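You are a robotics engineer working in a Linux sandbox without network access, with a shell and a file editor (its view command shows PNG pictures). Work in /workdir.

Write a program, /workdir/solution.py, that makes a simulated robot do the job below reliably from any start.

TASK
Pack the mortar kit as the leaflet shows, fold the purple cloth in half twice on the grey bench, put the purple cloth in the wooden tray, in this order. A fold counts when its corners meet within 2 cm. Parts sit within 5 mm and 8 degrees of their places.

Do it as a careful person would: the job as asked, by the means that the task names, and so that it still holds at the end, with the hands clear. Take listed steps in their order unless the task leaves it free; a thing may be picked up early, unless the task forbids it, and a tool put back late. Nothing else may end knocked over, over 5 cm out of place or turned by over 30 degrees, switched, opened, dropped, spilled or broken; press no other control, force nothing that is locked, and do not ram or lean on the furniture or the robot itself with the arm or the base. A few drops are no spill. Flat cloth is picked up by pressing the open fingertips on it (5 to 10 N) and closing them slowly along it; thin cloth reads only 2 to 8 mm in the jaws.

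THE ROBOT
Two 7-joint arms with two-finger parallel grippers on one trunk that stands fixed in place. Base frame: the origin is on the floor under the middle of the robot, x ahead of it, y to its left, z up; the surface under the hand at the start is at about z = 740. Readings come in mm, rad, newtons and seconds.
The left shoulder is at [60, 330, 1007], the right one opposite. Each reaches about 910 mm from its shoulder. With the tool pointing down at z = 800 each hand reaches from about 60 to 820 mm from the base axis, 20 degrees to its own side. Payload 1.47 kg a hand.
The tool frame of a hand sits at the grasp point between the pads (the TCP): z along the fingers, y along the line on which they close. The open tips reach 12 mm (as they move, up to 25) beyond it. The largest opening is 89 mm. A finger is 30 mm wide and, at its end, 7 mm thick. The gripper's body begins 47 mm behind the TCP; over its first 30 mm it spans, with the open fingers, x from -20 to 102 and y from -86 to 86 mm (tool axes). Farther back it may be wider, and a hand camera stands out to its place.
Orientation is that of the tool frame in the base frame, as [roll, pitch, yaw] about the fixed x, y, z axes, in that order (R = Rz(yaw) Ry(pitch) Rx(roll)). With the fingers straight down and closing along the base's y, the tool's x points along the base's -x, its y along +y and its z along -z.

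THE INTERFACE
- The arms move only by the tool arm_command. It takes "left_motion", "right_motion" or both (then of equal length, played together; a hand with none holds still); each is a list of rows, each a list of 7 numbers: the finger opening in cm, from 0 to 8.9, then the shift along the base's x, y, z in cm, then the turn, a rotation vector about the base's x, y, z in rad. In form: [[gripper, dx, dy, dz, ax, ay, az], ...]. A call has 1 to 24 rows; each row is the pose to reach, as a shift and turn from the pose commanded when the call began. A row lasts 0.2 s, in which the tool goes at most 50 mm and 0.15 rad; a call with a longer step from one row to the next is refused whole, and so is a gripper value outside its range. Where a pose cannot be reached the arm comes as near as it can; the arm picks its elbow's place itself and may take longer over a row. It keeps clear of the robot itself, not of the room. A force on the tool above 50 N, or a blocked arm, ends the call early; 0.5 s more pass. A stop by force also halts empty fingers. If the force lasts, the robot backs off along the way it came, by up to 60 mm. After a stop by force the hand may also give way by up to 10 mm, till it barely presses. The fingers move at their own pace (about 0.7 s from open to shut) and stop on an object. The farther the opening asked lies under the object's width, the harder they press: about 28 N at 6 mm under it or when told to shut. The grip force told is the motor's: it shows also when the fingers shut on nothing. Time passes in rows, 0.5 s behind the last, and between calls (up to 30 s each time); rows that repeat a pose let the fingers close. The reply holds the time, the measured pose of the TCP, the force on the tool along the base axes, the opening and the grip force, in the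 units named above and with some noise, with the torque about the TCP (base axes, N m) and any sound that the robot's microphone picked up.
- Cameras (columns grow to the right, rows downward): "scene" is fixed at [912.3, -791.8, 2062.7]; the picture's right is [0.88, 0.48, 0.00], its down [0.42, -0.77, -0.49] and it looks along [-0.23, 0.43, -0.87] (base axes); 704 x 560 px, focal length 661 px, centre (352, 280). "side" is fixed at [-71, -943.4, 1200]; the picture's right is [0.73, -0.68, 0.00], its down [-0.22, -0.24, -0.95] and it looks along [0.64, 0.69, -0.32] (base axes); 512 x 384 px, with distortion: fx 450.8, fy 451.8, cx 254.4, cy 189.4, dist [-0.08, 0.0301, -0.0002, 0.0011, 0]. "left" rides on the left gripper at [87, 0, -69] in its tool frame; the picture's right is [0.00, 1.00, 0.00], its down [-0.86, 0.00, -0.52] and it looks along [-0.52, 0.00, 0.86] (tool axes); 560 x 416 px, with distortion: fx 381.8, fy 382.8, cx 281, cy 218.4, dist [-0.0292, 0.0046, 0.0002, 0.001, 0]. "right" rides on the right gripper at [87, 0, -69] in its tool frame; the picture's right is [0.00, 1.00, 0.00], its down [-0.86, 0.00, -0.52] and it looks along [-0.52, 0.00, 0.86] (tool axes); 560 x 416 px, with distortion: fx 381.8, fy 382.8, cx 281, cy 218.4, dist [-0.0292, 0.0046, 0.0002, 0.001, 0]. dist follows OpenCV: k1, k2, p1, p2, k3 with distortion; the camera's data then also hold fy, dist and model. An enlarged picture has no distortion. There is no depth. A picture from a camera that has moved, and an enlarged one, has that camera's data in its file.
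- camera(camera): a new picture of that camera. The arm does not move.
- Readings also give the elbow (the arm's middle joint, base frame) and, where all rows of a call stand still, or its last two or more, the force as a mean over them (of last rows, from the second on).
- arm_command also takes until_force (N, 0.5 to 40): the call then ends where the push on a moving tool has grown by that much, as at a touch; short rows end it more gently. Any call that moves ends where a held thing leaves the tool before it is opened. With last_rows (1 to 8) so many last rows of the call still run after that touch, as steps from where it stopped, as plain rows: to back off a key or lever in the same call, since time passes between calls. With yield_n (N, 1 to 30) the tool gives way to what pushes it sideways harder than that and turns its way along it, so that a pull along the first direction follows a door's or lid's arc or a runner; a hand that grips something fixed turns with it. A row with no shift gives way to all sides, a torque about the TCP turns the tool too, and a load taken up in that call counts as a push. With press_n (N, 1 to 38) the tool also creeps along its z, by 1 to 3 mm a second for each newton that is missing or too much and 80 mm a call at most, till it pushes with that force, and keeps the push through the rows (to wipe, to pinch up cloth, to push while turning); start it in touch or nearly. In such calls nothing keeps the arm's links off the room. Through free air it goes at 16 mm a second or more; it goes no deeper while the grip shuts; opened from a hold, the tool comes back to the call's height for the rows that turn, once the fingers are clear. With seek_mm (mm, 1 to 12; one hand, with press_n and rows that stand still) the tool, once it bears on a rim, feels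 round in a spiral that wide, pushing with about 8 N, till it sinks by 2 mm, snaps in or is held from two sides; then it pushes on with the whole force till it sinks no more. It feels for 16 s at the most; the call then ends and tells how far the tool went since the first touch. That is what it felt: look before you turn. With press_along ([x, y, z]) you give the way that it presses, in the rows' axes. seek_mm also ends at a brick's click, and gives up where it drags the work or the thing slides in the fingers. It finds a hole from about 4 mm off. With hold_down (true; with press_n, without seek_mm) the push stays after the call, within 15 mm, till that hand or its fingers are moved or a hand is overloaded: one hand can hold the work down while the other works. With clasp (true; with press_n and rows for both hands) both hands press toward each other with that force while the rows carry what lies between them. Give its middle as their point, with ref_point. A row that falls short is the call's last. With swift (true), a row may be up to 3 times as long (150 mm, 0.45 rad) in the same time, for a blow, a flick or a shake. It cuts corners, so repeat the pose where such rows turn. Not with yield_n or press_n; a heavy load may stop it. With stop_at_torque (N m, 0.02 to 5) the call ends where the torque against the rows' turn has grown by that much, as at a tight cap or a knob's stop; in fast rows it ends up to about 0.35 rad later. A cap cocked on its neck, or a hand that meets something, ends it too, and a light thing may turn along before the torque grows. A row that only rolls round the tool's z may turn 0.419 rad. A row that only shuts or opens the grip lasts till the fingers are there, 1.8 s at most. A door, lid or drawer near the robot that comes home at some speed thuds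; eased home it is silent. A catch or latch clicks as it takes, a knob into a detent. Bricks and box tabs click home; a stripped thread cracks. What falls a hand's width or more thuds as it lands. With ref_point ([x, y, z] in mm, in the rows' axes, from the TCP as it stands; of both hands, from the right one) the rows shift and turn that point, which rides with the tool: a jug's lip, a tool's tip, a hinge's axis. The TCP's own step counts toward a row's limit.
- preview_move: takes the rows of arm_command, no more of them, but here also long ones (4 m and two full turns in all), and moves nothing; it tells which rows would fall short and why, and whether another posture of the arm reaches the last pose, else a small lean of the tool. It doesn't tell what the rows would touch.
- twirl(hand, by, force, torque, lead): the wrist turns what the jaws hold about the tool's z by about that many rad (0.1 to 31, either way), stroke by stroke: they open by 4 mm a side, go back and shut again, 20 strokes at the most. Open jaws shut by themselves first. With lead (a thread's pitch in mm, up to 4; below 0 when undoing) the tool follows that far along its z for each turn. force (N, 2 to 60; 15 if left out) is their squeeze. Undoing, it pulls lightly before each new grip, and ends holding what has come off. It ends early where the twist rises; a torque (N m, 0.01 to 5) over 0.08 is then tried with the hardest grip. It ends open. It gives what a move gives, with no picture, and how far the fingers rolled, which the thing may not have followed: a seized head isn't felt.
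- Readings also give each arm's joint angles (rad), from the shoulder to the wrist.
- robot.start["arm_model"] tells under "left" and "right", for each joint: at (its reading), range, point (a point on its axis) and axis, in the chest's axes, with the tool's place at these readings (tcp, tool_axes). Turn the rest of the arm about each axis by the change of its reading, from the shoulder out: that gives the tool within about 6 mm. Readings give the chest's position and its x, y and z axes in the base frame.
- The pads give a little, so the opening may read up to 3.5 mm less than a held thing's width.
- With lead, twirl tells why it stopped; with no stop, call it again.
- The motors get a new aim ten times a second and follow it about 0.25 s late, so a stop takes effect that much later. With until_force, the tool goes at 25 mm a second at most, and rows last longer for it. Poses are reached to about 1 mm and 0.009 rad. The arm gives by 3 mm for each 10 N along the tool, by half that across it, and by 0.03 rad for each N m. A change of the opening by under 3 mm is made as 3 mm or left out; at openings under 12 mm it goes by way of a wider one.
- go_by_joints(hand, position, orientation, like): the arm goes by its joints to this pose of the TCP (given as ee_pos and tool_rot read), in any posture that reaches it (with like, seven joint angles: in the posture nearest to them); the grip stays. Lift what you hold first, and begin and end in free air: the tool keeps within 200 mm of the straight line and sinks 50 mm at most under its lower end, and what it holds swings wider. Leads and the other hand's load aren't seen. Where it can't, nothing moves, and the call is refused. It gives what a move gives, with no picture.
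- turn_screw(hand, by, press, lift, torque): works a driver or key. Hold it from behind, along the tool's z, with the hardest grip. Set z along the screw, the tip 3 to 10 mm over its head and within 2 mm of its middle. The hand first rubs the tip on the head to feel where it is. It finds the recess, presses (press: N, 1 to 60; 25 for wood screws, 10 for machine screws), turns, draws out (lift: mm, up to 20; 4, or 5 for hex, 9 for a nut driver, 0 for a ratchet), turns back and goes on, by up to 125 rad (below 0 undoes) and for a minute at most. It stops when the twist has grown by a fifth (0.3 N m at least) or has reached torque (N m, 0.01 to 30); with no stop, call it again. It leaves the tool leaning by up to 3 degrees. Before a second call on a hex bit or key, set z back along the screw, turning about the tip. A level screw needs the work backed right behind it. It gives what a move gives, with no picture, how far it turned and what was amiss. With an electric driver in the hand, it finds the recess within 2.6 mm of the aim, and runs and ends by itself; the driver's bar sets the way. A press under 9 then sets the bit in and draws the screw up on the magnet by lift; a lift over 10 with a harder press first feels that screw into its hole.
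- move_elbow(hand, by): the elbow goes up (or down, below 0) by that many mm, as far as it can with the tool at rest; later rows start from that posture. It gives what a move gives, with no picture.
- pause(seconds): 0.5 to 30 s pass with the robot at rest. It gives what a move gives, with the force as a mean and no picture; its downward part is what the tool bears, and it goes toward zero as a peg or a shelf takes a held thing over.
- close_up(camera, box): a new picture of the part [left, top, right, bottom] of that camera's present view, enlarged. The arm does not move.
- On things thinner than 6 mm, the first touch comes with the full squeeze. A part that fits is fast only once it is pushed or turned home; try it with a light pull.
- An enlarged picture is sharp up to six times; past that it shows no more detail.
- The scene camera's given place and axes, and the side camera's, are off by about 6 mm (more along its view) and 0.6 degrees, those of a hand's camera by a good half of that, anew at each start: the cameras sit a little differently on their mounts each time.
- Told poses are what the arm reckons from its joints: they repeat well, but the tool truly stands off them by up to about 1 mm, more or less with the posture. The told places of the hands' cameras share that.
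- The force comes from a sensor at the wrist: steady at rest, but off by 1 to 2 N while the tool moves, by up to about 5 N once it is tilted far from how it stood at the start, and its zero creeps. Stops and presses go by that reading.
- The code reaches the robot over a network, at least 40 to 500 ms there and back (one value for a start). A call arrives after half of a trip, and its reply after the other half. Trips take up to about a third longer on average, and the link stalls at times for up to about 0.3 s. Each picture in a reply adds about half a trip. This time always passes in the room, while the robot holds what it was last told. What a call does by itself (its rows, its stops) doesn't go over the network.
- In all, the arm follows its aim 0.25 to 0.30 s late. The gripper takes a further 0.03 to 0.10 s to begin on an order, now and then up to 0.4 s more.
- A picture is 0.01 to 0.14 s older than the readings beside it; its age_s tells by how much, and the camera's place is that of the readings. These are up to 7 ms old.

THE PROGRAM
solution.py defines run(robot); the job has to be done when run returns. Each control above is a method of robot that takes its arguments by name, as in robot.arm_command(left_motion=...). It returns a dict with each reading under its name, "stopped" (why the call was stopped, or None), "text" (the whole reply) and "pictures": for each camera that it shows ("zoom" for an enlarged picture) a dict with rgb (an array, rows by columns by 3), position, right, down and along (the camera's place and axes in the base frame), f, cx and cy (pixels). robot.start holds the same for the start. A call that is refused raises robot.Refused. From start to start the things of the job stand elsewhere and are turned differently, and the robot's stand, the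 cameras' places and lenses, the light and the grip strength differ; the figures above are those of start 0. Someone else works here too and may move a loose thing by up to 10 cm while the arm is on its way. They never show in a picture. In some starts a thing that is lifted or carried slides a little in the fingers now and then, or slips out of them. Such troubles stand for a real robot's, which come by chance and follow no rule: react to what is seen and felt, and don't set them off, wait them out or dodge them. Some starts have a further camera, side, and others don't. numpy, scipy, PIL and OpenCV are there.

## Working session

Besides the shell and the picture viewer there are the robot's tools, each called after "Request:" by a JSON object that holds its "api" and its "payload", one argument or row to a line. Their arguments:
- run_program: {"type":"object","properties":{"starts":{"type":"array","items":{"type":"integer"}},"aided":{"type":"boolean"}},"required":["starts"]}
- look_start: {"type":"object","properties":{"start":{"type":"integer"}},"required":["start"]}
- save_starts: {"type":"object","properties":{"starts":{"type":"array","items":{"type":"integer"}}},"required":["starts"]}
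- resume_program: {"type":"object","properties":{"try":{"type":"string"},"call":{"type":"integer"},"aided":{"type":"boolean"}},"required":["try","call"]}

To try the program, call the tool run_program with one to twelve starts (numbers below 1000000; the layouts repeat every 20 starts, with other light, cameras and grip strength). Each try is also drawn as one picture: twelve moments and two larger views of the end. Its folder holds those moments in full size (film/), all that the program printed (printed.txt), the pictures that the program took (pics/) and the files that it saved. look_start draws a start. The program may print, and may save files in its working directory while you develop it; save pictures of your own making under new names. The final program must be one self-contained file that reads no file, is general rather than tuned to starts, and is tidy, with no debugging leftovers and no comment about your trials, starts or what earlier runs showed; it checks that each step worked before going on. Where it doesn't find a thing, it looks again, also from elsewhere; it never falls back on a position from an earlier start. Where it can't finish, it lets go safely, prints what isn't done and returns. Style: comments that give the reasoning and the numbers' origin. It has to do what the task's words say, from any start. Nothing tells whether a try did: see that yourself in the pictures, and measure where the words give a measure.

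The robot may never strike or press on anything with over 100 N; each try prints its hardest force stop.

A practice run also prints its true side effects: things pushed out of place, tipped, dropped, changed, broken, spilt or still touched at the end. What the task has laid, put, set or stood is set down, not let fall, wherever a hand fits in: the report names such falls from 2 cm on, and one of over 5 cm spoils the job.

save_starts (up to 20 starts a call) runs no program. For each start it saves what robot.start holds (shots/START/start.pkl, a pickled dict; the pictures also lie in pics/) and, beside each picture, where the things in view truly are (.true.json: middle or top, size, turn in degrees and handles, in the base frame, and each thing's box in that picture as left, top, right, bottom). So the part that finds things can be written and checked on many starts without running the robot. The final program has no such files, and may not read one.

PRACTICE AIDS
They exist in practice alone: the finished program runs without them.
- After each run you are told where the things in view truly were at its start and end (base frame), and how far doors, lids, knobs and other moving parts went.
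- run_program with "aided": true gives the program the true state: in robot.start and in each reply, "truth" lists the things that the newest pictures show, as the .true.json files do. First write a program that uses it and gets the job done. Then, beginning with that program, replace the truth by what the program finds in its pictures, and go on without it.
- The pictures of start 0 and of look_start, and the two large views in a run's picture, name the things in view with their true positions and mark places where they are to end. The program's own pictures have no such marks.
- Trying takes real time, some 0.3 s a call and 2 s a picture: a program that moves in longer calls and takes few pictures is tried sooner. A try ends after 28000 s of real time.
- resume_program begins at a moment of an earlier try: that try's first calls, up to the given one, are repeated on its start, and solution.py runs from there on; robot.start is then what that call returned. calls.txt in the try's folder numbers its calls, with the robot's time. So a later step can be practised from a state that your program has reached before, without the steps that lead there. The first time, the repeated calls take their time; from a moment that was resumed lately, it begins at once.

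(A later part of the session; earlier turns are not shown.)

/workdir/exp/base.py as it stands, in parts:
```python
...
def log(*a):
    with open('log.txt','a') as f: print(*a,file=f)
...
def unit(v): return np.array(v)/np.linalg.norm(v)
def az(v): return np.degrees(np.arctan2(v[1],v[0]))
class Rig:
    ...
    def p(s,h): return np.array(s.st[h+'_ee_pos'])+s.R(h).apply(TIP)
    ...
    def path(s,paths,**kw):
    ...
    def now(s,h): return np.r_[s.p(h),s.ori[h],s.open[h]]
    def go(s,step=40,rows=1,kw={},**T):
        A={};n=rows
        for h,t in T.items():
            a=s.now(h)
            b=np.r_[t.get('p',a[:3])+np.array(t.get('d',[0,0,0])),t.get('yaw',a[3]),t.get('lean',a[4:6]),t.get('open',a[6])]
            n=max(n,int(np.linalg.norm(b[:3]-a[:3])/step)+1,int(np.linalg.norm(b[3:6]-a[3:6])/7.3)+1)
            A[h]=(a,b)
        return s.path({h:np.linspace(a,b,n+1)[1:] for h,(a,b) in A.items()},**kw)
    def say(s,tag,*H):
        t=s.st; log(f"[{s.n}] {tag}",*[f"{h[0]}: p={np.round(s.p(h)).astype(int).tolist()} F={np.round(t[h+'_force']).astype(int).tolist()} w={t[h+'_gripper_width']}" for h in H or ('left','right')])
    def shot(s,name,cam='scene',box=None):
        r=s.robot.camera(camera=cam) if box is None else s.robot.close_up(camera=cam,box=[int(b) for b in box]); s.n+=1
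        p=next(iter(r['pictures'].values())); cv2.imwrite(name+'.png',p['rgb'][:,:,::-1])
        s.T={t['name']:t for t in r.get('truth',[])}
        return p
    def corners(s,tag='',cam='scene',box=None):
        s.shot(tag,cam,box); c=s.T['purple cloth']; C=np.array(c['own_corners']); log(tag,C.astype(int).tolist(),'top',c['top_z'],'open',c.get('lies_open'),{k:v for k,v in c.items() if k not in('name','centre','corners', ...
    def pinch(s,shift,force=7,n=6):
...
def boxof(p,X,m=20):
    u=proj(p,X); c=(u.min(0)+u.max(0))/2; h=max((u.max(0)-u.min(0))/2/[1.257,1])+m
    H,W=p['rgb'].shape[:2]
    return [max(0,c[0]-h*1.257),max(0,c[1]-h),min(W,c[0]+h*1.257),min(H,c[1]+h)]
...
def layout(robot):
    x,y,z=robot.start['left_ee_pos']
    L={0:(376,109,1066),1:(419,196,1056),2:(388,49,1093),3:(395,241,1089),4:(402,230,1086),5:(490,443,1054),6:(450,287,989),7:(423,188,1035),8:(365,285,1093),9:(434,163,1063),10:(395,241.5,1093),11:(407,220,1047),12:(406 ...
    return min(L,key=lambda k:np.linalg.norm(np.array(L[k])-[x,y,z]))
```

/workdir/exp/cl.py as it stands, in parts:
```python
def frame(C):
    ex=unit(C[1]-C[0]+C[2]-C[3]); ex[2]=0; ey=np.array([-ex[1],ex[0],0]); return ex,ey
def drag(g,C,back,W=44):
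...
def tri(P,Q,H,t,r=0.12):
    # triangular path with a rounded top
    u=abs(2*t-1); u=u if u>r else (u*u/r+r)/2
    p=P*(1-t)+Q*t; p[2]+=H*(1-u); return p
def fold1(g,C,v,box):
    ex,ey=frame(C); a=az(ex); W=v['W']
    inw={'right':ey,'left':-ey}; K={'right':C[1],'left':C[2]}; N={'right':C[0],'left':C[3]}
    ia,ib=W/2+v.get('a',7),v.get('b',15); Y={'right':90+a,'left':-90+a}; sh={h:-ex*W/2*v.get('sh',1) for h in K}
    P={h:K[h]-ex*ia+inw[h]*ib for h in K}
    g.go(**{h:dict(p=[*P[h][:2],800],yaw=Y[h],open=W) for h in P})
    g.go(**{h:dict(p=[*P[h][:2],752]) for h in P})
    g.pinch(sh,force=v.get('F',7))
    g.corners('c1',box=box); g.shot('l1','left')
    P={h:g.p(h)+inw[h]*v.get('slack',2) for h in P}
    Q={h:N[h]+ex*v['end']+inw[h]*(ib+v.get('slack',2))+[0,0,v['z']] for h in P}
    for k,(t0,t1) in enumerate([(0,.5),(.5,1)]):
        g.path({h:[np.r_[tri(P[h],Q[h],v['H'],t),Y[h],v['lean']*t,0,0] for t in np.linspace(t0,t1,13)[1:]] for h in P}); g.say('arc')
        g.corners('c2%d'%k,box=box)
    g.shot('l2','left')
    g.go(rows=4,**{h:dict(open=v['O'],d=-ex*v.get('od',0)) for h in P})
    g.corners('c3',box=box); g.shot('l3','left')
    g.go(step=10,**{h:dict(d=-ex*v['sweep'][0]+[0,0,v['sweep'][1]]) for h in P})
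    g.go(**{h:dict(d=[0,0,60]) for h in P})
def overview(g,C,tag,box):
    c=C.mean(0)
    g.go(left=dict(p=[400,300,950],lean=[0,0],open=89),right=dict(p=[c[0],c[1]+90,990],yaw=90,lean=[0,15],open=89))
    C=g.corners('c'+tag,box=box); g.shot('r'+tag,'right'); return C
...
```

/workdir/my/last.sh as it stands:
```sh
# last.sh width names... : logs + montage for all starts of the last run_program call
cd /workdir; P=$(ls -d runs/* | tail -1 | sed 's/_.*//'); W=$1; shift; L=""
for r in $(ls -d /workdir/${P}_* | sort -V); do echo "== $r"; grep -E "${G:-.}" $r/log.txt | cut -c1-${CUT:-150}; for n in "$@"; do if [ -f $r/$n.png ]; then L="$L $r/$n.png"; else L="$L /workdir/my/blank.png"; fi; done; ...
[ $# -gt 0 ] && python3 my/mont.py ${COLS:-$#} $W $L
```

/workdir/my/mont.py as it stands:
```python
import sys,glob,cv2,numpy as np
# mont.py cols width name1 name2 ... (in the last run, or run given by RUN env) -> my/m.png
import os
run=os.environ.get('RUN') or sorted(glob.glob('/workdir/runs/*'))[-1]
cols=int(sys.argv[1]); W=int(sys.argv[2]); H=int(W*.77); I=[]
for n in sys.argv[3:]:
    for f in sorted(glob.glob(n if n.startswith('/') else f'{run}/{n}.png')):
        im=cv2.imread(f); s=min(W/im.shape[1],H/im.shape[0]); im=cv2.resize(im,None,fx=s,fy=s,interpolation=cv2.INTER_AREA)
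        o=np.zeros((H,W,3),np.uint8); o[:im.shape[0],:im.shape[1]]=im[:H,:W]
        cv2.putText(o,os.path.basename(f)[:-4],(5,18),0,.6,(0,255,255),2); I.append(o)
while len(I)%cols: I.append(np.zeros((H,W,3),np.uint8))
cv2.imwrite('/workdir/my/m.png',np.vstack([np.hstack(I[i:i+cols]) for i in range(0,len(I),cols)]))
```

View /workdir/my/m.png

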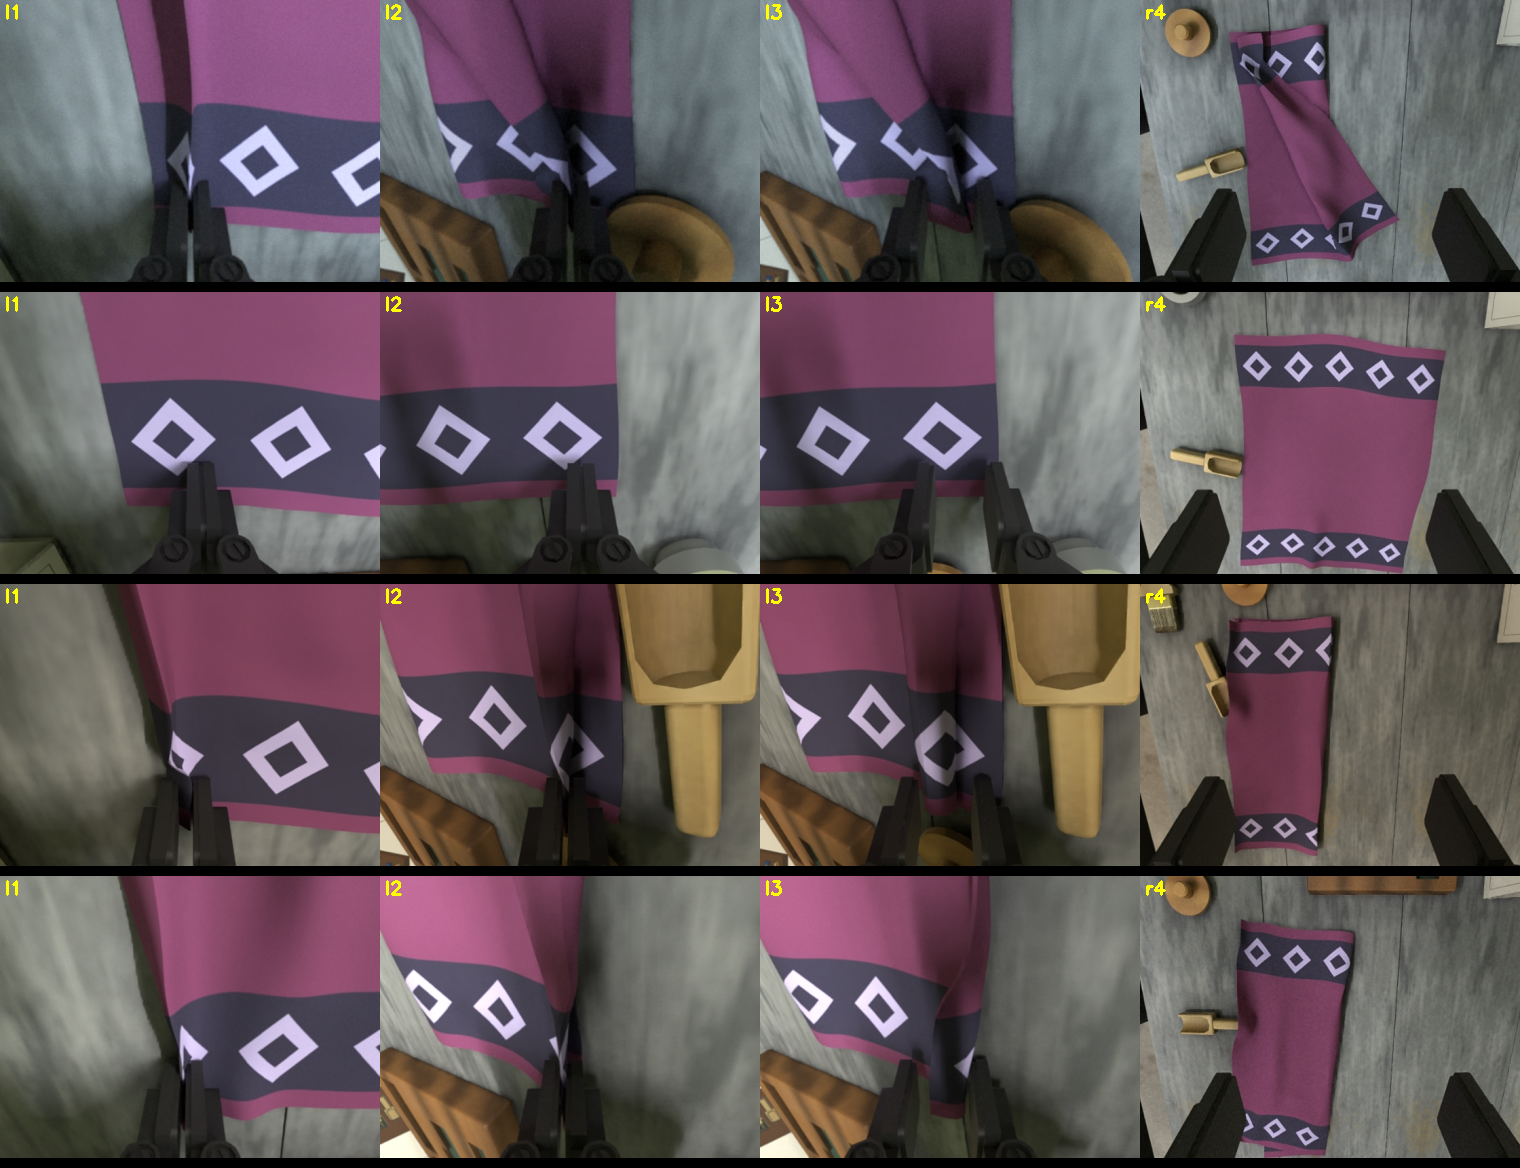

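```bash
cd /workdir
cat >> exp/cl.py <<'E'
def pinch2(g,sh,force=7,n=6,still=4):
    for h in sh: g.go(step=2,kw=dict(until_force=3),**{h:dict(d=[0,0,-20])})
    P={}
    for h in sh:
        a=g.now(h); b=a.copy(); b[:3]+=sh[h]; b[6]=0
        P[h]=np.r_[[a]*still,np.linspace(a,b,n+1)[1:],[b]*3]
    g.path(P,press_n=force)
E
cat > exp/e5.py <<'E'
def run(robot):
    g=Rig(robot); sc=robot.start['pictures']['scene']; L=layout(robot)
    trials={17:[(44,a,15,7,12) for a in (-8,-4,0,3,7,12)],
            12:[(W,-4,15,7,12) for W in (28,34,40,50,60)],
            11:[(44,-4,b,7,6) for b in (0,8,15,25,35)],
            14:[(44,-4,15,F,n) for F,n in ((3,6),(5,6),(10,6),(5,13),(10,13))]}[L]
    C=g.corners('c0'); box=[0,0,60,48]
    for k,(W,a,b,F,n) in enumerate(trials):
        ex,ey=frame(C); Y={'right':90+az(ex),'left':-90+az(ex)}; K={'right':C[0],'left':C[3]}; inw={'right':ey,'left':-ey}
        P={h:K[h]+ex*(W/2+a)+inw[h]*b for h in K}
        g.go(**{h:dict(p=[*P[h][:2],790],yaw=Y[h],open=W) for h in P})
        g.go(**{h:dict(p=[*P[h][:2],750]) for h in P})
        t=g.st['t']; pinch2(g,{h:ex*W/2 for h in K},F,n); t=g.st['t']-t
        w0=[g.st[h+'_gripper_width'] for h in K]
        g.go(step=10,**{h:dict(d=ex*15+[0,0,30]+inw[h]*2) for h in P})
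        g.shot('l%d'%k,'left'); C=np.array(g.T['purple cloth']['own_corners']); K={'right':C[0],'left':C[3]}
        log('T',(W,a,b,F,n),'%.0fs'%t,w0,[g.st[h+'_gripper_width'] for h in K],[np.round([(K[h]-g.p(h))@ex,(K[h]-g.p(h))@inw[h],(K[h]-g.p(h))[2]]).astype(int).tolist() for h in K])
        g.go(step=10,**{h:dict(d=-ex*45+[0,0,-25]) for h in P})
        g.go(rows=3,**{h:dict(open=30) for h in P})
        g.go(step=10,**{h:dict(d=-ex*20+[0,0,3]) for h in P})
        g.go(**{h:dict(d=[0,0,40]) for h in P})
        g.shot('m%d'%k,'left'); c=g.T['purple cloth']; C=np.array(c['own_corners']); log('   after',C[[0,3]].astype(int).tolist(),c['top_z'],c['lies_open'])
E
cat exp/base.py exp/cl.py exp/e5.py > solution.py
```

```text
(no output)
```

Request:
{"api": "run_program", "payload": {
  "starts": [11,12,14,17],
  "aided": true
}}

```text
start 11: the program ran to its end; ended at 101 s after 61 calls; force stops 0; side effects: none; picture: runs/008_start11/film.png
truly, at the start (base frame, mm): brass mortar middle [505.0, 438.0, 762.0], turned -14.0 degrees; cup sieve middle [451.0, 250.0, 754.0], turned 93.0 degrees; knobbed cover middle [494.0, 169.0, 754.0], turned 78.0 degrees; brass pestle middle [390.0, 366.0, 751.0], turned 113.0 degrees; small brush middle [383.0, 151.0, 747.0], turned -135.0 degrees; powder scoop middle [375.0, -72.0, 748.0], turned -90.0 degrees; purple cloth middle [626.0, -127.0, 741.0], its own corners [[454.0, -291.0, 741.0], [735.0, -329.0, 741.0], [789.0, 30.0, 741.0], [508.0, 68.0, 741.0]], 100% lying open; grey bench top [670.0, -100.0, 740.0], turned -90.0 degrees; wipe tray top [521.0, -460.0, 745.0], turned -89.0 degrees; kit board middle [637.0, 228.0, 754.0], turned -90.0 degrees; wooden tray middle [521.0, -460.0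, 755.0], turned -89.0 degrees
truly, at the end (base frame, mm): brass mortar middle [505.0, 438.0, 762.0], turned -14.0 degrees; cup sieve middle [451.0, 250.0, 754.0], turned 93.0 degrees; knobbed cover middle [494.0, 169.0, 754.0], turned 78.0 degrees; brass pestle middle [390.0, 366.0, 751.0], turned 113.0 degrees; small brush middle [383.0, 151.0, 747.0], turned -135.0 degrees; powder scoop middle [375.0, -72.0, 748.0], turned -90.0 degrees; purple cloth middle [520.0, -99.0, 742.0], its own corners [[379.0, -274.0, 742.0], [647.0, -288.0, 741.0], [662.0, 75.0, 741.0], [406.0, 61.0, 756.0]], 98% lying open; grey bench top [670.0, -100.0, 740.0], turned -90.0 degrees; wipe tray top [521.0, -460.0, 745.0], turned -89.0 degrees; wooden tray middle [521.0, -460.0, 755.0], turned -89.0 degrees; kit board middle [637.0, 228.0, 754.0], turned -90.0 degrees

start 12: the program ran to its end; ended at 95 s after 61 calls; force stops 0; side effects: none; picture: runs/008_start12/film.png
truly, at the start (base frame, mm): brass mortar middle [585.0, 513.0, 762.0], turned 56.0 degrees; cup sieve middle [554.0, 341.0, 754.0], turned 91.0 degrees; knobbed cover middle [540.0, 223.0, 754.0], turned 62.0 degrees; brass pestle middle [431.0, 375.0, 751.0], turned -65.0 degrees; small brush middle [423.0, 216.0, 747.0], turned 9.0 degrees; powder scoop middle [458.0, 86.0, 748.0], turned -91.0 degrees; purple cloth middle [676.0, -19.0, 741.0], its own corners [[524.0, -201.0, 741.0], [807.0, -208.0, 741.0], [822.0, 155.0, 741.0], [539.0, 162.0, 741.0]], 100% lying open; grey bench top [720.0, 0.0, 740.0], turned -90.0 degrees; wipe tray top [681.0, -400.0, 745.0], turned -93.0 degrees; kit board middle [687.0, 328.0, 754.0], turned -90.0 degrees
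truly, at the end (base frame, mm): brass mortar middle [585.0, 513.0, 762.0], turned 56.0 degrees; cup sieve middle [554.0, 341.0, 754.0], turned 91.0 degrees; knobbed cover middle [540.0, 223.0, 754.0], turned 62.0 degrees; brass pestle middle [431.0, 375.0, 751.0], turned -65.0 degrees; small brush middle [423.0, 216.0, 747.0], turned 9.0 degrees; powder scoop middle [442.0, 88.0, 748.0], turned -86.0 degrees; purple cloth middle [578.0, -11.0, 743.0], its own corners [[469.0, -187.0, 758.0], [718.0, -188.0, 741.0], [698.0, 175.0, 741.0], [479.0, 109.0, 741.0]], 92% lying open; grey bench top [720.0, 0.0, 740.0], turned -90.0 degrees; wipe tray top [681.0, -400.0, 745.0], turned -93.0 degrees; kit board middle [687.0, 328.0, 754.0], turned -90.0 degrees; wooden tray middle [681.0, -400.0, 755.0], turned -93.0 degrees

start 14: the program ran to its end; ended at 93 s after 61 calls; force stops 0; side effects: none; picture: runs/008_start14/film.png
truly, at the start (base frame, mm): brass mortar middle [638.0, 470.0, 762.0], turned 99.0 degrees; cup sieve middle [415.0, 199.0, 754.0], turned -25.0 degrees; knobbed cover middle [399.0, 486.0, 754.0], turned -56.0 degrees; brass pestle middle [493.0, 373.0, 751.0], turned 80.0 degrees; small brush middle [528.0, 205.0, 747.0], turned 165.0 degrees; powder scoop middle [429.0, -17.0, 748.0], turned 137.0 degrees; purple cloth middle [665.0, -69.0, 741.0], its own corners [[507.0, -245.0, 741.0], [789.0, -263.0, 741.0], [817.0, 100.0, 741.0], [534.0, 117.0, 741.0]], 100% lying open; grey bench top [720.0, -50.0, 740.0], turned -90.0 degrees; wipe tray top [719.0, -460.0, 745.0], turned -103.0 degrees; kit board middle [687.0, 278.0, 754.0], turned -90.0 degrees
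truly, at the end (base frame, mm): brass mortar middle [638.0, 470.0, 762.0], turned 99.0 degrees; cup sieve middle [415.0, 199.0, 754.0], turned -25.0 degrees; knobbed cover middle [399.0, 486.0, 754.0], turned -56.0 degrees; brass pestle middle [493.0, 373.0, 751.0], turned 80.0 degrees; small brush middle [528.0, 205.0, 747.0], turned 165.0 degrees; powder scoop middle [429.0, -17.0, 748.0], turned 137.0 degrees; purple cloth middle [570.0, -59.0, 742.0], its own corners [[413.0, -225.0, 741.0], [692.0, -250.0, 741.0], [712.0, 113.0, 741.0], [432.0, 105.0, 741.0]], 96% lying open; grey bench top [720.0, -50.0, 740.0], turned -90.0 degrees; wipe tray top [719.0, -460.0, 745.0], turned -103.0 degrees; kit board middle [687.0, 278.0, 754.0], turned -90.0 degrees; wooden tray middle [719.0, -460.0, 755.0], turned -103.0 degrees

start 17: the program ran to its end; ended at 111 s after 73 calls; force stops 0; side effects: none; picture: runs/008_start17/film.png
truly, at the start (base frame, mm): brass mortar middle [390.0, 411.0, 762.0], turned 37.0 degrees; cup sieve middle [493.0, 411.0, 754.0], turned 82.0 degrees; knobbed cover middle [485.0, 306.0, 754.0], turned 95.0 degrees; brass pestle middle [371.0, 556.0, 751.0], turned -144.0 degrees; small brush middle [385.0, 299.0, 747.0], turned -51.0 degrees; powder scoop middle [411.0, 108.0, 748.0], turned 49.0 degrees; purple cloth middle [636.0, 29.0, 741.0], its own corners [[483.0, -152.0, 741.0], [766.0, -161.0, 741.0], [783.0, 202.0, 741.0], [499.0, 210.0, 741.0]], 100% lying open; grey bench top [670.0, 50.0, 740.0], turned -90.0 degrees; wipe tray top [672.0, -351.0, 745.0], turned -74.0 degrees; kit board middle [637.0, 378.0, 754.0], turned -90.0 degrees; wooden tray middle [672.0, -351.0, 755.0], turned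 -74.0 degrees
truly, at the end (base frame, mm): brass mortar middle [390.0, 411.0, 762.0], turned 37.0 degrees; cup sieve middle [493.0, 411.0, 754.0], turned 82.0 degrees; knobbed cover middle [485.0, 306.0, 754.0], turned 95.0 degrees; brass pestle middle [371.0, 556.0, 751.0], turned -144.0 degrees; small brush middle [385.0, 299.0, 747.0], turned -51.0 degrees; powder scoop middle [402.0, 106.0, 748.0], turned 63.0 degrees; purple cloth middle [489.0, 38.0, 744.0], its own corners [[356.0, -127.0, 741.0], [611.0, -142.0, 741.0], [605.0, 222.0, 741.0], [456.0, 198.0, 741.0]], 77% lying open; grey bench top [670.0, 50.0, 740.0], turned -90.0 degrees; wipe tray top [672.0, -351.0, 745.0], turned -74.0 degrees; kit board middle [637.0, 378.0, 754.0], turned -90.0 degrees; wooden tray middle [672.0, -351.0, 755.0], turned -74.0 degrees; kit leaflet middle [901.0, 274.0, 873.0], turned -92.0 degrees
```

```bash
bash /workdir/my/last.sh 250 l0 m0 l1 m1 l3 m3
```

```text
== /workdir/runs/008_start11
c0 [[454, -291, 741], [735, -329, 741], [789, 30, 741], [508, 68, 741]] top 742.0 open 1.0 {}
T (44, -4, 0, 7, 6) 8s [2.4, 1.5] [2.4, 1.5] [[0, 0, 0], [-2, 4, -3]]
   after [[438, -286, 741], [501, 62, 741]] 752.0 1.0
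T (44, -4, 8, 7, 6) 8s [5.3, 2.4] [2.4, 2.4] [[0, -7, 0], [-17, 1, -3]]
   after [[425, -281, 741], [474, 63, 744]] 756.0 1.0
T (44, -4, 15, 7, 6) 8s [2.9, 10.3] [2.9, 9.7] [[0, -15, 1], [1, -11, -5]]
   after [[409, -282, 741], [442, 70, 741]] 753.0 1.0
T (44, -4, 25, 7, 6) 8s [6.8, 10.8] [2.4, 4.0] [[0, -25, 2], [0, -15, 16]]
   after [[394, -278, 741], [425, 61, 747]] 757.0 0.99
T (44, -4, 35, 7, 6) 8s [6.4, 5.9] [2.4, 2.9] [[-4, -34, 1], [0, -10, 27]]
   after [[379, -274, 742], [406, 61, 756]] 756.0 0.98
== /workdir/runs/008_start12
c0 [[524, -201, 741], [807, -208, 741], [822, 155, 741], [539, 162, 741]] top 742.0 open 1.0 {}
T (28, -4, 15, 7, 12) 9s [0.0, 0.0] [0.0, 0.0] [[-34, -18, -25], [-39, -12, -27]]
   after [[530, -200, 741], [539, 158, 741]] 746.0 1.0
STOP stopped in row 4 (left hand): the held thing left the tool; the commanded pose is now the 
T (34, -4, 15, 7, 12) 9s [2.4, 1.5] [2.4, 0.0] [[0, -13, 7], [-42, -9, -19]]
   after [[506, -191, 757], [517, 154, 741]] 757.0 1.0
T (40, -4, 15, 7, 12) 9s [4.4, 2.7] [2.4, 2.7] [[1, -7, 13], [-1, -15, 0]]
   after [[493, -188, 759], [489, 152, 741]] 759.0 1.0
T (50, -4, 15, 7, 12) 8s [4.1, 8.8] [4.1, 2.0] [[-1, -13, 14], [-5, -12, -26]]
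   after [[481, -188, 758], [486, 122, 741]] 758.0 0.98
T (60, -4, 15, 7, 12) 9s [4.8, 2.4] [4.4, 2.4] [[-1, -14, 20], [-22, -6, -31]]
   after [[469, -187, 758], [479, 109, 741]] 762.0 0.92
== /workdir/runs/008_start14
c0 [[507, -245, 741], [789, -263, 741], [817, 100, 741], [534, 117, 741]] top 742.0 open 1.0 {}
T (44, -4, 15, 3, 6) 8s [2.5, 2.8] [2.5, 2.8] [[0, -17, 0], [0, -14, 0]]
   after [[491, -242, 741], [516, 113, 741]] 752.0 1.0
T (44, -4, 15, 5, 6) 8s [2.5, 5.5] [2.5, 2.5] [[0, -16, 0], [0, -16, 0]]
   after [[475, -242, 741], [503, 111, 742]] 758.0 1.0
T (44, -4, 15, 10, 6) 8s [2.5, 2.8] [2.5, 2.8] [[0, -16, 1], [0, -16, 2]]
   after [[454, -236, 741], [480, 113, 744]] 755.0 0.99
T (44, -4, 15, 5, 13) 9s [3.2, 2.5] [2.8, 2.5] [[-1, -17, 0], [1, -15, 2]]
   after [[435, -233, 741], [462, 110, 741]] 755.0 0.97
T (44, -4, 15, 10, 13) 9s [2.8, 2.8] [2.5, 2.5] [[-1, -14, 1], [0, -17, 2]]
   after [[413, -225, 741], [432, 105, 741]] 758.0 0.96
== /workdir/runs/008_start17
c0 [[483, -152, 741], [766, -161, 741], [783, 202, 741], [499, 210, 741]] top 742.0 open 1.0 {}
T (44, -8, 15, 7, 12) 9s [2.5, 2.9] [2.5, 2.9] [[-1, -14, 0], [-1, -13, -2]]
   after [[461, -148, 741], [486, 205, 741]] 752.0 1.0
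T (44, -4, 15, 7, 12) 9s [2.5, 2.9] [2.5, 2.9] [[0, -16, 0], [-14, -12, -9]]
   after [[442, -149, 741], [456, 203, 747]] 752.0 1.0
T (44, 0, 15, 7, 12) 9s [2.9, 2.9] [2.9, 2.9] [[-1, -16, 0], [-15, -13, -8]]
   after [[428, -150, 741], [432, 199, 744]] 765.0 1.0
T (44, 3, 15, 7, 12) 9s [2.5, 3.2] [2.5, 2.9] [[-5, -14, -15], [-7, -7, -12]]
   after [[405, -145, 741], [449, 200, 741]] 768.0 0.89
T (44, 7, 15, 7, 12) 9s [3.2, 2.5] [2.9, 2.5] [[-4, -16, -1], [-8, -11, -27]]
   after [[385, -139, 743], [444, 200, 741]] 769.0 0.82
T (44, 12, 15, 7, 12) 9s [3.2, 2.5] [2.9, 2.5] [[-8, -17, -15], [-23, -15, -27]]
   after [[356, -127, 741], [456, 198, 741]] 770.0 0.77
```

View /workdir/my/m.png

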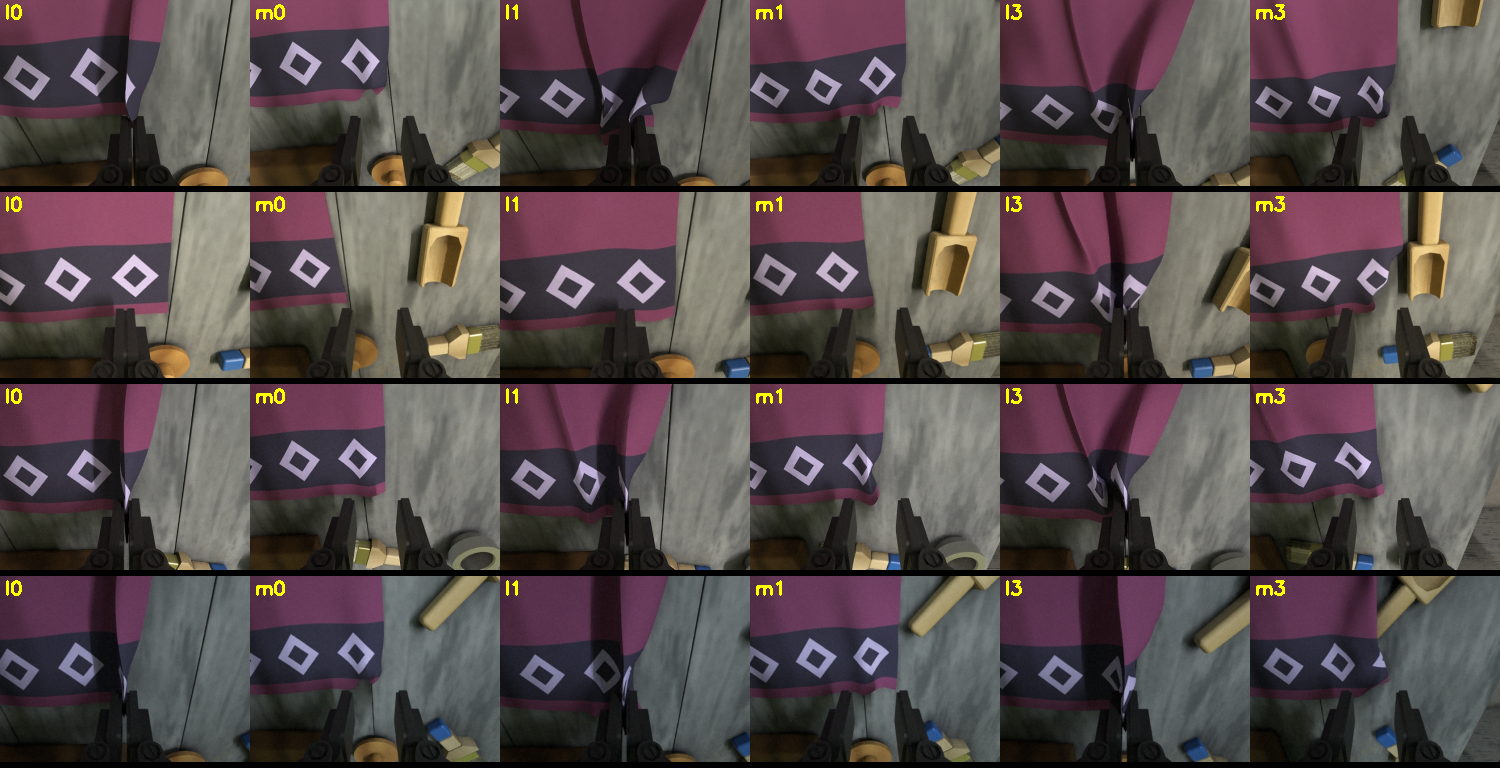

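```bash
cd /workdir
python3 - <<'E'
s=open('exp/cl.py').read()
s+='''
def clear(g):
    spots=[[-40,-50],[40,-50]]; B=np.array(g.T['kit board']['centre']) if 'kit board' in g.T else None
    C=np.array(g.T['purple cloth']['own_corners']); T=dict(g.T); k=0
    for n in ('powder scoop','knobbed cover','small brush'):
        if n not in T: continue
        c=np.array(T[n]['centre'])
        if c[1]>C[3,1]+70: continue
        y=T[n]['yaw'] if n!='knobbed cover' else -90
        y=(y+150)%180-150
        g.go(step=48,left=dict(p=[c[0],c[1],830],yaw=y,open=70)); g.go(left=dict(p=[c[0],c[1],742])); g.go(rows=4,left=dict(open=0))
        g.go(left=dict(d=[0,0,70])); g.go(step=48,left=dict(p=[B[0]-55+55*k,B[1],810],yaw=-90)); g.go(left=dict(d=[0,0,-38])); g.go(rows=3,left=dict(open=60)); g.go(left=dict(d=[0,0,80])); k+=1
def fold2(g,C,v,box,h):
    # right end onto left end
    ey=unit((C[3]+C[2]-C[0]-C[1])*[1,1,0]); ex=np.array([ey[1],-ey[0],0]); W=v['W']; Y=az(ex)
    K=C[0]+ex*v['mid']; N=C[3]+ex*v['mid']; K[2]=N[2]=741
    P=K+ey*(W/2-5)
    g.go(**{h:dict(p=[*P[:2],830],yaw=Y,open=W,lean=[0,0])}); g.go(**{h:dict(p=[*P[:2],756])})
    pinch2(g,{h:ey*W/2},v.get('F',6)); g.say('pinched2',h)
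    g.corners('d1',box=box); g.shot('k1',h)
    P=g.p(h); Q=N-ey*v['end']+[0,0,v['z']]
    for k,(t0,t1) in enumerate([(0,.5),(.5,1)]):
        g.path({h:[np.r_[tri(P,Q,v['H'],t),Y,0,-v['lean']*t,0] for t in np.linspace(t0,t1,15)[1:]]}); g.say('arc',h)
        g.corners('d2%d'%k,box=box)
    g.shot('k2',h)
    g.go(rows=4,**{h:dict(open=v['O'])})
    g.corners('d3',box=box)
    g.go(step=10,**{h:dict(d=ey*v['sweep'][0]+[0,0,v['sweep'][1]])})
    g.go(**{h:dict(d=[0,0,60])})
def spread(C): return int(max(np.linalg.norm(a-b) for a in C for b in C))
def closeview(g,C,tag,box,up=200):
    c=C.mean(0)+[60,-40,0]
    g.go(left=dict(p=[400,330,950],lean=[0,0],open=89),right=dict(p=[c[0],c[1]+20,740+up],yaw=90,lean=[0,10],open=89))
    C=g.corners('c'+tag,box=box); g.shot('r'+tag,'right'); return C
'''
s=s.replace("g.pinch(sh,force=v.get('F',7))","pinch2(g,sh,v.get('F',6))")
open('exp/cl.py','w').write(s)
E
cat > exp/e6.py <<'E'
F1=dict(W=44,a=-5,lean=30,H=115,end=22,z=12,O=24,sweep=(40,5))
F2=dict(W=50,mid=68,lean=30,H=150,end=24,z=16,O=28,sweep=(45,3))
V={1:({},{}),3:(dict(lean=0,z=8,sweep=(45,-3)),dict(lean=0,z=12,sweep=(50,-3))),15:(dict(lean=15,z=8,sweep=(45,-3)),dict(lean=45)),16:(dict(z=8,sweep=(45,-4)),dict(W=60,end=28,z=12,sweep=(55,-3)))}
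def run(robot):
    g=Rig(robot); sc=robot.start['pictures']['scene']; a,b=V[layout(robot)]; log(a,b)
    C=g.corners('c0'); box=boxof(sc,np.r_[C,C+[-80,0,100]])
    g.T.update({t['name']:t for t in robot.start['truth']}); clear(g)
    drag(g,C,45); C=g.corners('cd',box=box)
    fold1(g,C,{**F1,**a},box)
    C=overview(g,C,'4',box); log('gaps',np.round(C[1]-C[0]),np.round(C[2]-C[3]))
    g.go(right=dict(p=[450,-480,1000],lean=[0,0]))
    fold2(g,C,{**F2,**b},box,'left')
    C=g.corners('d4',box=box)
    C=closeview(g,C,'5',box); log('spread',spread(C))
E
cat exp/base.py exp/cl.py exp/e6.py > solution.py
```

```text
(no output)
```

Request:
{"api": "run_program", "payload": {
  "starts": [1,3,15,16],
  "aided": true
}}

```text
start 1: the program ran to its end; ended at 127 s after 65 calls; force stops 0; side effects: none; picture: runs/009_start1/film.png
truly, at the start (base frame, mm): brass mortar middle [526.0, 528.0, 762.0], turned -14.0 degrees; cup sieve middle [450.0, 276.0, 754.0], turned 8.0 degrees; knobbed cover middle [378.0, 105.0, 754.0], turned 73.0 degrees; brass pestle middle [371.0, 436.0, 751.0], turned -60.0 degrees; small brush middle [315.0, 214.0, 747.0], turned 116.0 degrees; powder scoop middle [346.0, -62.0, 748.0], turned -166.0 degrees; purple cloth middle [565.0, -69.0, 741.0], its own corners [[407.0, -245.0, 741.0], [689.0, -263.0, 741.0], [717.0, 100.0, 741.0], [434.0, 117.0, 741.0]], 100% lying open; grey bench top [620.0, -50.0, 740.0], turned -90.0 degrees; wipe tray top [612.0, -449.0, 745.0], turned -116.0 degrees; wooden tray middle [612.0, -449.0, 755.0], turned -116.0 degrees; kit board middle [587.0, 278.0, 754.0], turned -90.0 degrees
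truly, at the end (base frame, mm): brass mortar middle [526.0, 528.0, 762.0], turned -14.0 degrees; cup sieve middle [450.0, 276.0, 754.0], turned 8.0 degrees; knobbed cover middle [586.0, 278.0, 780.0], turned 75.0 degrees; brass pestle middle [371.0, 436.0, 751.0], turned -60.0 degrees; small brush middle [315.0, 214.0, 747.0], turned 116.0 degrees; powder scoop middle [527.0, 278.0, 776.0], turned 91.0 degrees; purple cloth middle [444.0, 35.0, 746.0], its own corners [[396.0, 129.0, 761.0], [387.0, 140.0, 741.0], [375.0, 116.0, 742.0], [388.0, 115.0, 741.0]], 28% lying open; grey bench top [620.0, -50.0, 740.0], turned -90.0 degrees; wipe tray top [612.0, -449.0, 745.0], turned -116.0 degrees; kit board middle [587.0, 278.0, 754.0], turned -90.0 degrees

start 3: the program ran to its end; ended at 97 s after 56 calls; force stops 0; side effects: none; picture: runs/009_start3/film.png
truly, at the start (base frame, mm): brass mortar middle [375.0, 322.0, 762.0], turned 92.0 degrees; cup sieve middle [344.0, 179.0, 754.0], turned 82.0 degrees; knobbed cover middle [440.0, 198.0, 754.0], turned 95.0 degrees; brass pestle middle [414.0, 492.0, 751.0], turned 23.0 degrees; small brush middle [299.0, 288.0, 747.0], turned -96.0 degrees; powder scoop middle [352.0, -54.0, 748.0], turned 166.0 degrees; purple cloth middle [565.0, -69.0, 741.0], its own corners [[406.0, -246.0, 741.0], [689.0, -263.0, 741.0], [717.0, 99.0, 741.0], [434.0, 117.0, 741.0]], 100% lying open; grey bench top [620.0, -50.0, 740.0], turned -90.0 degrees; wipe tray top [592.0, -436.0, 745.0], turned -105.0 degrees; kit board middle [587.0, 278.0, 754.0], turned -90.0 degrees
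truly, at the end (base frame, mm): brass mortar middle [375.0, 322.0, 762.0], turned 92.0 degrees; cup sieve middle [344.0, 179.0, 754.0], turned 82.0 degrees; knobbed cover middle [440.0, 198.0, 754.0], turned 95.0 degrees; brass pestle middle [414.0, 492.0, 751.0], turned 23.0 degrees; small brush middle [299.0, 288.0, 747.0], turned -96.0 degrees; powder scoop middle [532.0, 278.0, 776.0], turned 90.0 degrees; purple cloth middle [421.0, 41.0, 746.0], its own corners [[369.0, 131.0, 761.0], [362.0, 145.0, 741.0], [350.0, 120.0, 741.0], [365.0, 120.0, 741.0]], 28% lying open; grey bench top [620.0, -50.0, 740.0], turned -90.0 degrees; wipe tray top [592.0, -436.0, 745.0], turned -105.0 degrees; kit board middle [587.0, 278.0, 754.0], turned -90.0 degrees; kit leaflet middle [813.0, 338.0, 873.0], turned -90.0 degrees

start 15: the program ran to its end; ended at 121 s after 72 calls; force stops 0; side effects: none; picture: runs/009_start15/film.png
truly, at the start (base frame, mm): brass mortar middle [337.0, 468.0, 762.0], turned -6.0 degrees; cup sieve middle [515.0, 455.0, 754.0], turned 116.0 degrees; knobbed cover middle [415.0, 151.0, 754.0], turned 178.0 degrees; brass pestle middle [416.0, 332.0, 751.0], turned 128.0 degrees; small brush middle [305.0, 149.0, 747.0], turned 94.0 degrees; powder scoop middle [379.0, 33.0, 748.0], turned 115.0 degrees; purple cloth middle [564.0, -79.0, 741.0], its own corners [[403.0, -253.0, 741.0], [685.0, -274.0, 741.0], [718.0, 87.0, 741.0], [436.0, 108.0, 741.0]], 100% lying open; grey bench top [620.0, -50.0, 740.0], turned -90.0 degrees; wipe tray top [545.0, -454.0, 745.0], turned -119.0 degrees; kit board middle [587.0, 278.0, 754.0], turned -90.0 degrees; wooden tray middle [545.0, -454.0, 755.0], turned -119.0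 degrees
truly, at the end (base frame, mm): brass mortar middle [337.0, 468.0, 762.0], turned -6.0 degrees; cup sieve middle [515.0, 455.0, 754.0], turned 116.0 degrees; knobbed cover middle [566.0, 280.0, 782.0], turned 168.0 degrees; brass pestle middle [416.0, 332.0, 751.0], turned 128.0 degrees; small brush middle [641.0, 279.0, 775.0], turned 89.0 degrees; powder scoop middle [528.0, 276.0, 776.0], turned 90.0 degrees; purple cloth middle [443.0, 46.0, 747.0], its own corners [[395.0, 139.0, 763.0], [390.0, 147.0, 741.0], [381.0, 131.0, 742.0], [389.0, 129.0, 741.0]], 26% lying open; grey bench top [620.0, -50.0, 740.0], turned -90.0 degrees; wipe tray top [545.0, -454.0, 745.0], turned -119.0 degrees; kit board middle [587.0, 277.0, 754.0], turned -90.0 degrees; kit leaflet middle [833.0, 287.0, 873.0], turned -89.0 degrees

start 16: the program ran to its end; ended at 112 s after 65 calls; force stops 0; side effects: none; picture: runs/009_start16/film.png
truly, at the start (base frame, mm): brass mortar middle [458.0, 472.0, 762.0], turned -68.0 degrees; cup sieve middle [437.0, 280.0, 754.0], turned 90.0 degrees; knobbed cover middle [346.0, 174.0, 754.0], turned 167.0 degrees; brass pestle middle [378.0, 336.0, 751.0], turned 83.0 degrees; small brush middle [292.0, 335.0, 747.0], turned 119.0 degrees; powder scoop middle [369.0, 0.0, 748.0], turned -2.0 degrees; purple cloth middle [578.0, -48.0, 741.0], its own corners [[411.0, -216.0, 741.0], [692.0, -248.0, 741.0], [738.0, 113.0, 741.0], [457.0, 144.0, 741.0]], 100% lying open; grey bench top [620.0, -50.0, 740.0], turned -90.0 degrees; wipe tray top [618.0, -420.0, 745.0], turned -105.0 degrees; kit board middle [587.0, 278.0, 754.0], turned -90.0 degrees; kit leaflet middle [803.0, 382.0, 873.0], turned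 -86.0 degrees; wooden tray middle [618.0, -420.0, 755.0], turned -105.0 degrees
truly, at the end (base frame, mm): brass mortar middle [458.0, 472.0, 762.0], turned -68.0 degrees; cup sieve middle [437.0, 280.0, 754.0], turned 90.0 degrees; knobbed cover middle [588.0, 277.0, 780.0], turned 168.0 degrees; brass pestle middle [378.0, 336.0, 751.0], turned 83.0 degrees; small brush middle [292.0, 335.0, 747.0], turned 119.0 degrees; powder scoop middle [528.0, 277.0, 776.0], turned -89.0 degrees; purple cloth middle [429.0, 123.0, 747.0], its own corners [[378.0, 220.0, 760.0], [379.0, 227.0, 741.0], [359.0, 198.0, 744.0], [366.0, 200.0, 741.0]], 27% lying open; grey bench top [620.0, -50.0, 740.0], turned -90.0 degrees; wipe tray top [618.0, -420.0, 745.0], turned -105.0 degrees; kit board middle [587.0, 277.0, 754.0], turned -90.0 degrees; kit leaflet middle [803.0, 382.0, 873.0], turned -86.0 degrees
```

```bash
G='^(\{|c4|gaps|d1|d2|d3|c5|spread|STOP|.*pinched2)' bash /workdir/my/last.sh 320 r4 k1 d20 k2 r5
```

```text
== /workdir/runs/009_start1
{} {}
c4 [[360, -243, 741], [360, -237, 758], [381, 119, 756], [388, 119, 741]] top 759.0 open 0.54 {}
gaps [ 0.  6. 17.] [-7.  0. 15.]
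[50] pinched2 l: p=[431, -204, 742] F=[0, -2, 6] w=5.9
d1 [[374, -225, 746], [378, -211, 781], [380, 113, 755], [388, 113, 741]] top 781.0 open 0.5 {}
d20 [[387, -80, 892], [385, -51, 918], [379, 114, 755], [388, 114, 741]] top 918.0 open 0.3 {}
d21 [[394, 71, 766], [398, 104, 788], [375, 116, 746], [388, 115, 741]] top 788.0 open 0.26 {}
d3 [[390, 102, 774], [396, 137, 741], [375, 116, 742], [388, 115, 741]] top 777.0 open 0.27 {}
c5 [[396, 129, 761], [387, 140, 741], [375, 116, 742], [388, 115, 741]] top 771.0 open 0.28 {}
spread 31
== /workdir/runs/009_start3
{'lean': 0, 'z': 8, 'sweep': (45, -3)} {'lean': 0, 'z': 12, 'sweep': (50, -3)}
c4 [[360, -245, 741], [361, -238, 759], [360, 115, 760], [363, 117, 741]] top 760.0 open 0.53 {}
gaps [ 1.  7. 18.] [-3. -2. 19.]
[41] pinched2 l: p=[429, -202, 742] F=[0, -1, 5] w=4.1
d1 [[375, -222, 763], [399, -198, 780], [359, 110, 760], [364, 111, 741]] top 780.0 open 0.5 {}
d20 [[377, -77, 897], [390, -41, 910], [362, 112, 760], [365, 113, 741]] top 910.0 open 0.29 {}
d21 [[375, 72, 770], [392, 104, 784], [355, 120, 755], [365, 121, 741]] top 784.0 open 0.26 {}
d3 [[372, 78, 778], [389, 115, 779], [354, 120, 754], [366, 120, 741]] top 782.0 open 0.26 {}
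c5 [[369, 131, 761], [362, 145, 741], [350, 120, 741], [365, 120, 741]] top 781.0 open 0.28 {}
spread 29
== /workdir/runs/009_start15
{'lean': 15, 'z': 8, 'sweep': (45, -3)} {'lean': 45}
c4 [[355, -252, 741], [354, -244, 756], [381, 110, 753], [386, 110, 741]] top 759.0 open 0.53 {}
gaps [-1.  8. 15.] [-5.  0. 12.]
[57] pinched2 l: p=[427, -216, 743] F=[0, -2, 6] w=5.8
d1 [[369, -237, 747], [374, -218, 780], [381, 104, 753], [386, 104, 741]] top 780.0 open 0.49 {}
d20 [[378, -83, 890], [385, -50, 913], [381, 108, 753], [386, 108, 741]] top 915.0 open 0.29 {}
d21 [[389, 67, 767], [399, 108, 774], [378, 110, 745], [386, 108, 741]] top 785.0 open 0.25 {}
d3 [[388, 103, 774], [391, 126, 741], [378, 111, 743], [386, 110, 741]] top 774.0 open 0.27 {}
c5 [[395, 139, 763], [390, 147, 741], [381, 131, 742], [389, 129, 741]] top 773.0 open 0.26 {}
spread 26
== /workdir/runs/009_start16
{'z': 8, 'sweep': (45, -4)} {'W': 60, 'end': 28, 'z': 12, 'sweep': (55, -3)}
c4 [[319, -209, 741], [330, -202, 760], [360, 150, 752], [365, 152, 741]] top 760.0 open 0.53 {}
gaps [11.  7. 19.] [-5. -2. 11.]
[50] pinched2 l: p=[393, -164, 742] F=[0, -2, 6] w=4.4
d1 [[357, -197, 741], [349, -170, 782], [360, 145, 753], [364, 147, 741]] top 782.0 open 0.48 {}
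d20 [[350, -35, 879], [358, -15, 916], [357, 141, 752], [361, 144, 741]] top 916.0 open 0.29 {}
d21 [[371, 100, 753], [382, 135, 784], [353, 142, 746], [360, 144, 741]] top 790.0 open 0.24 {}
d3 [[369, 122, 775], [378, 158, 772], [353, 143, 744], [360, 145, 741]] top 783.0 open 0.25 {}
c5 [[378, 220, 760], [379, 227, 741], [359, 198, 744], [366, 200, 741]] top 772.0 open 0.27 {}
spread 35
```

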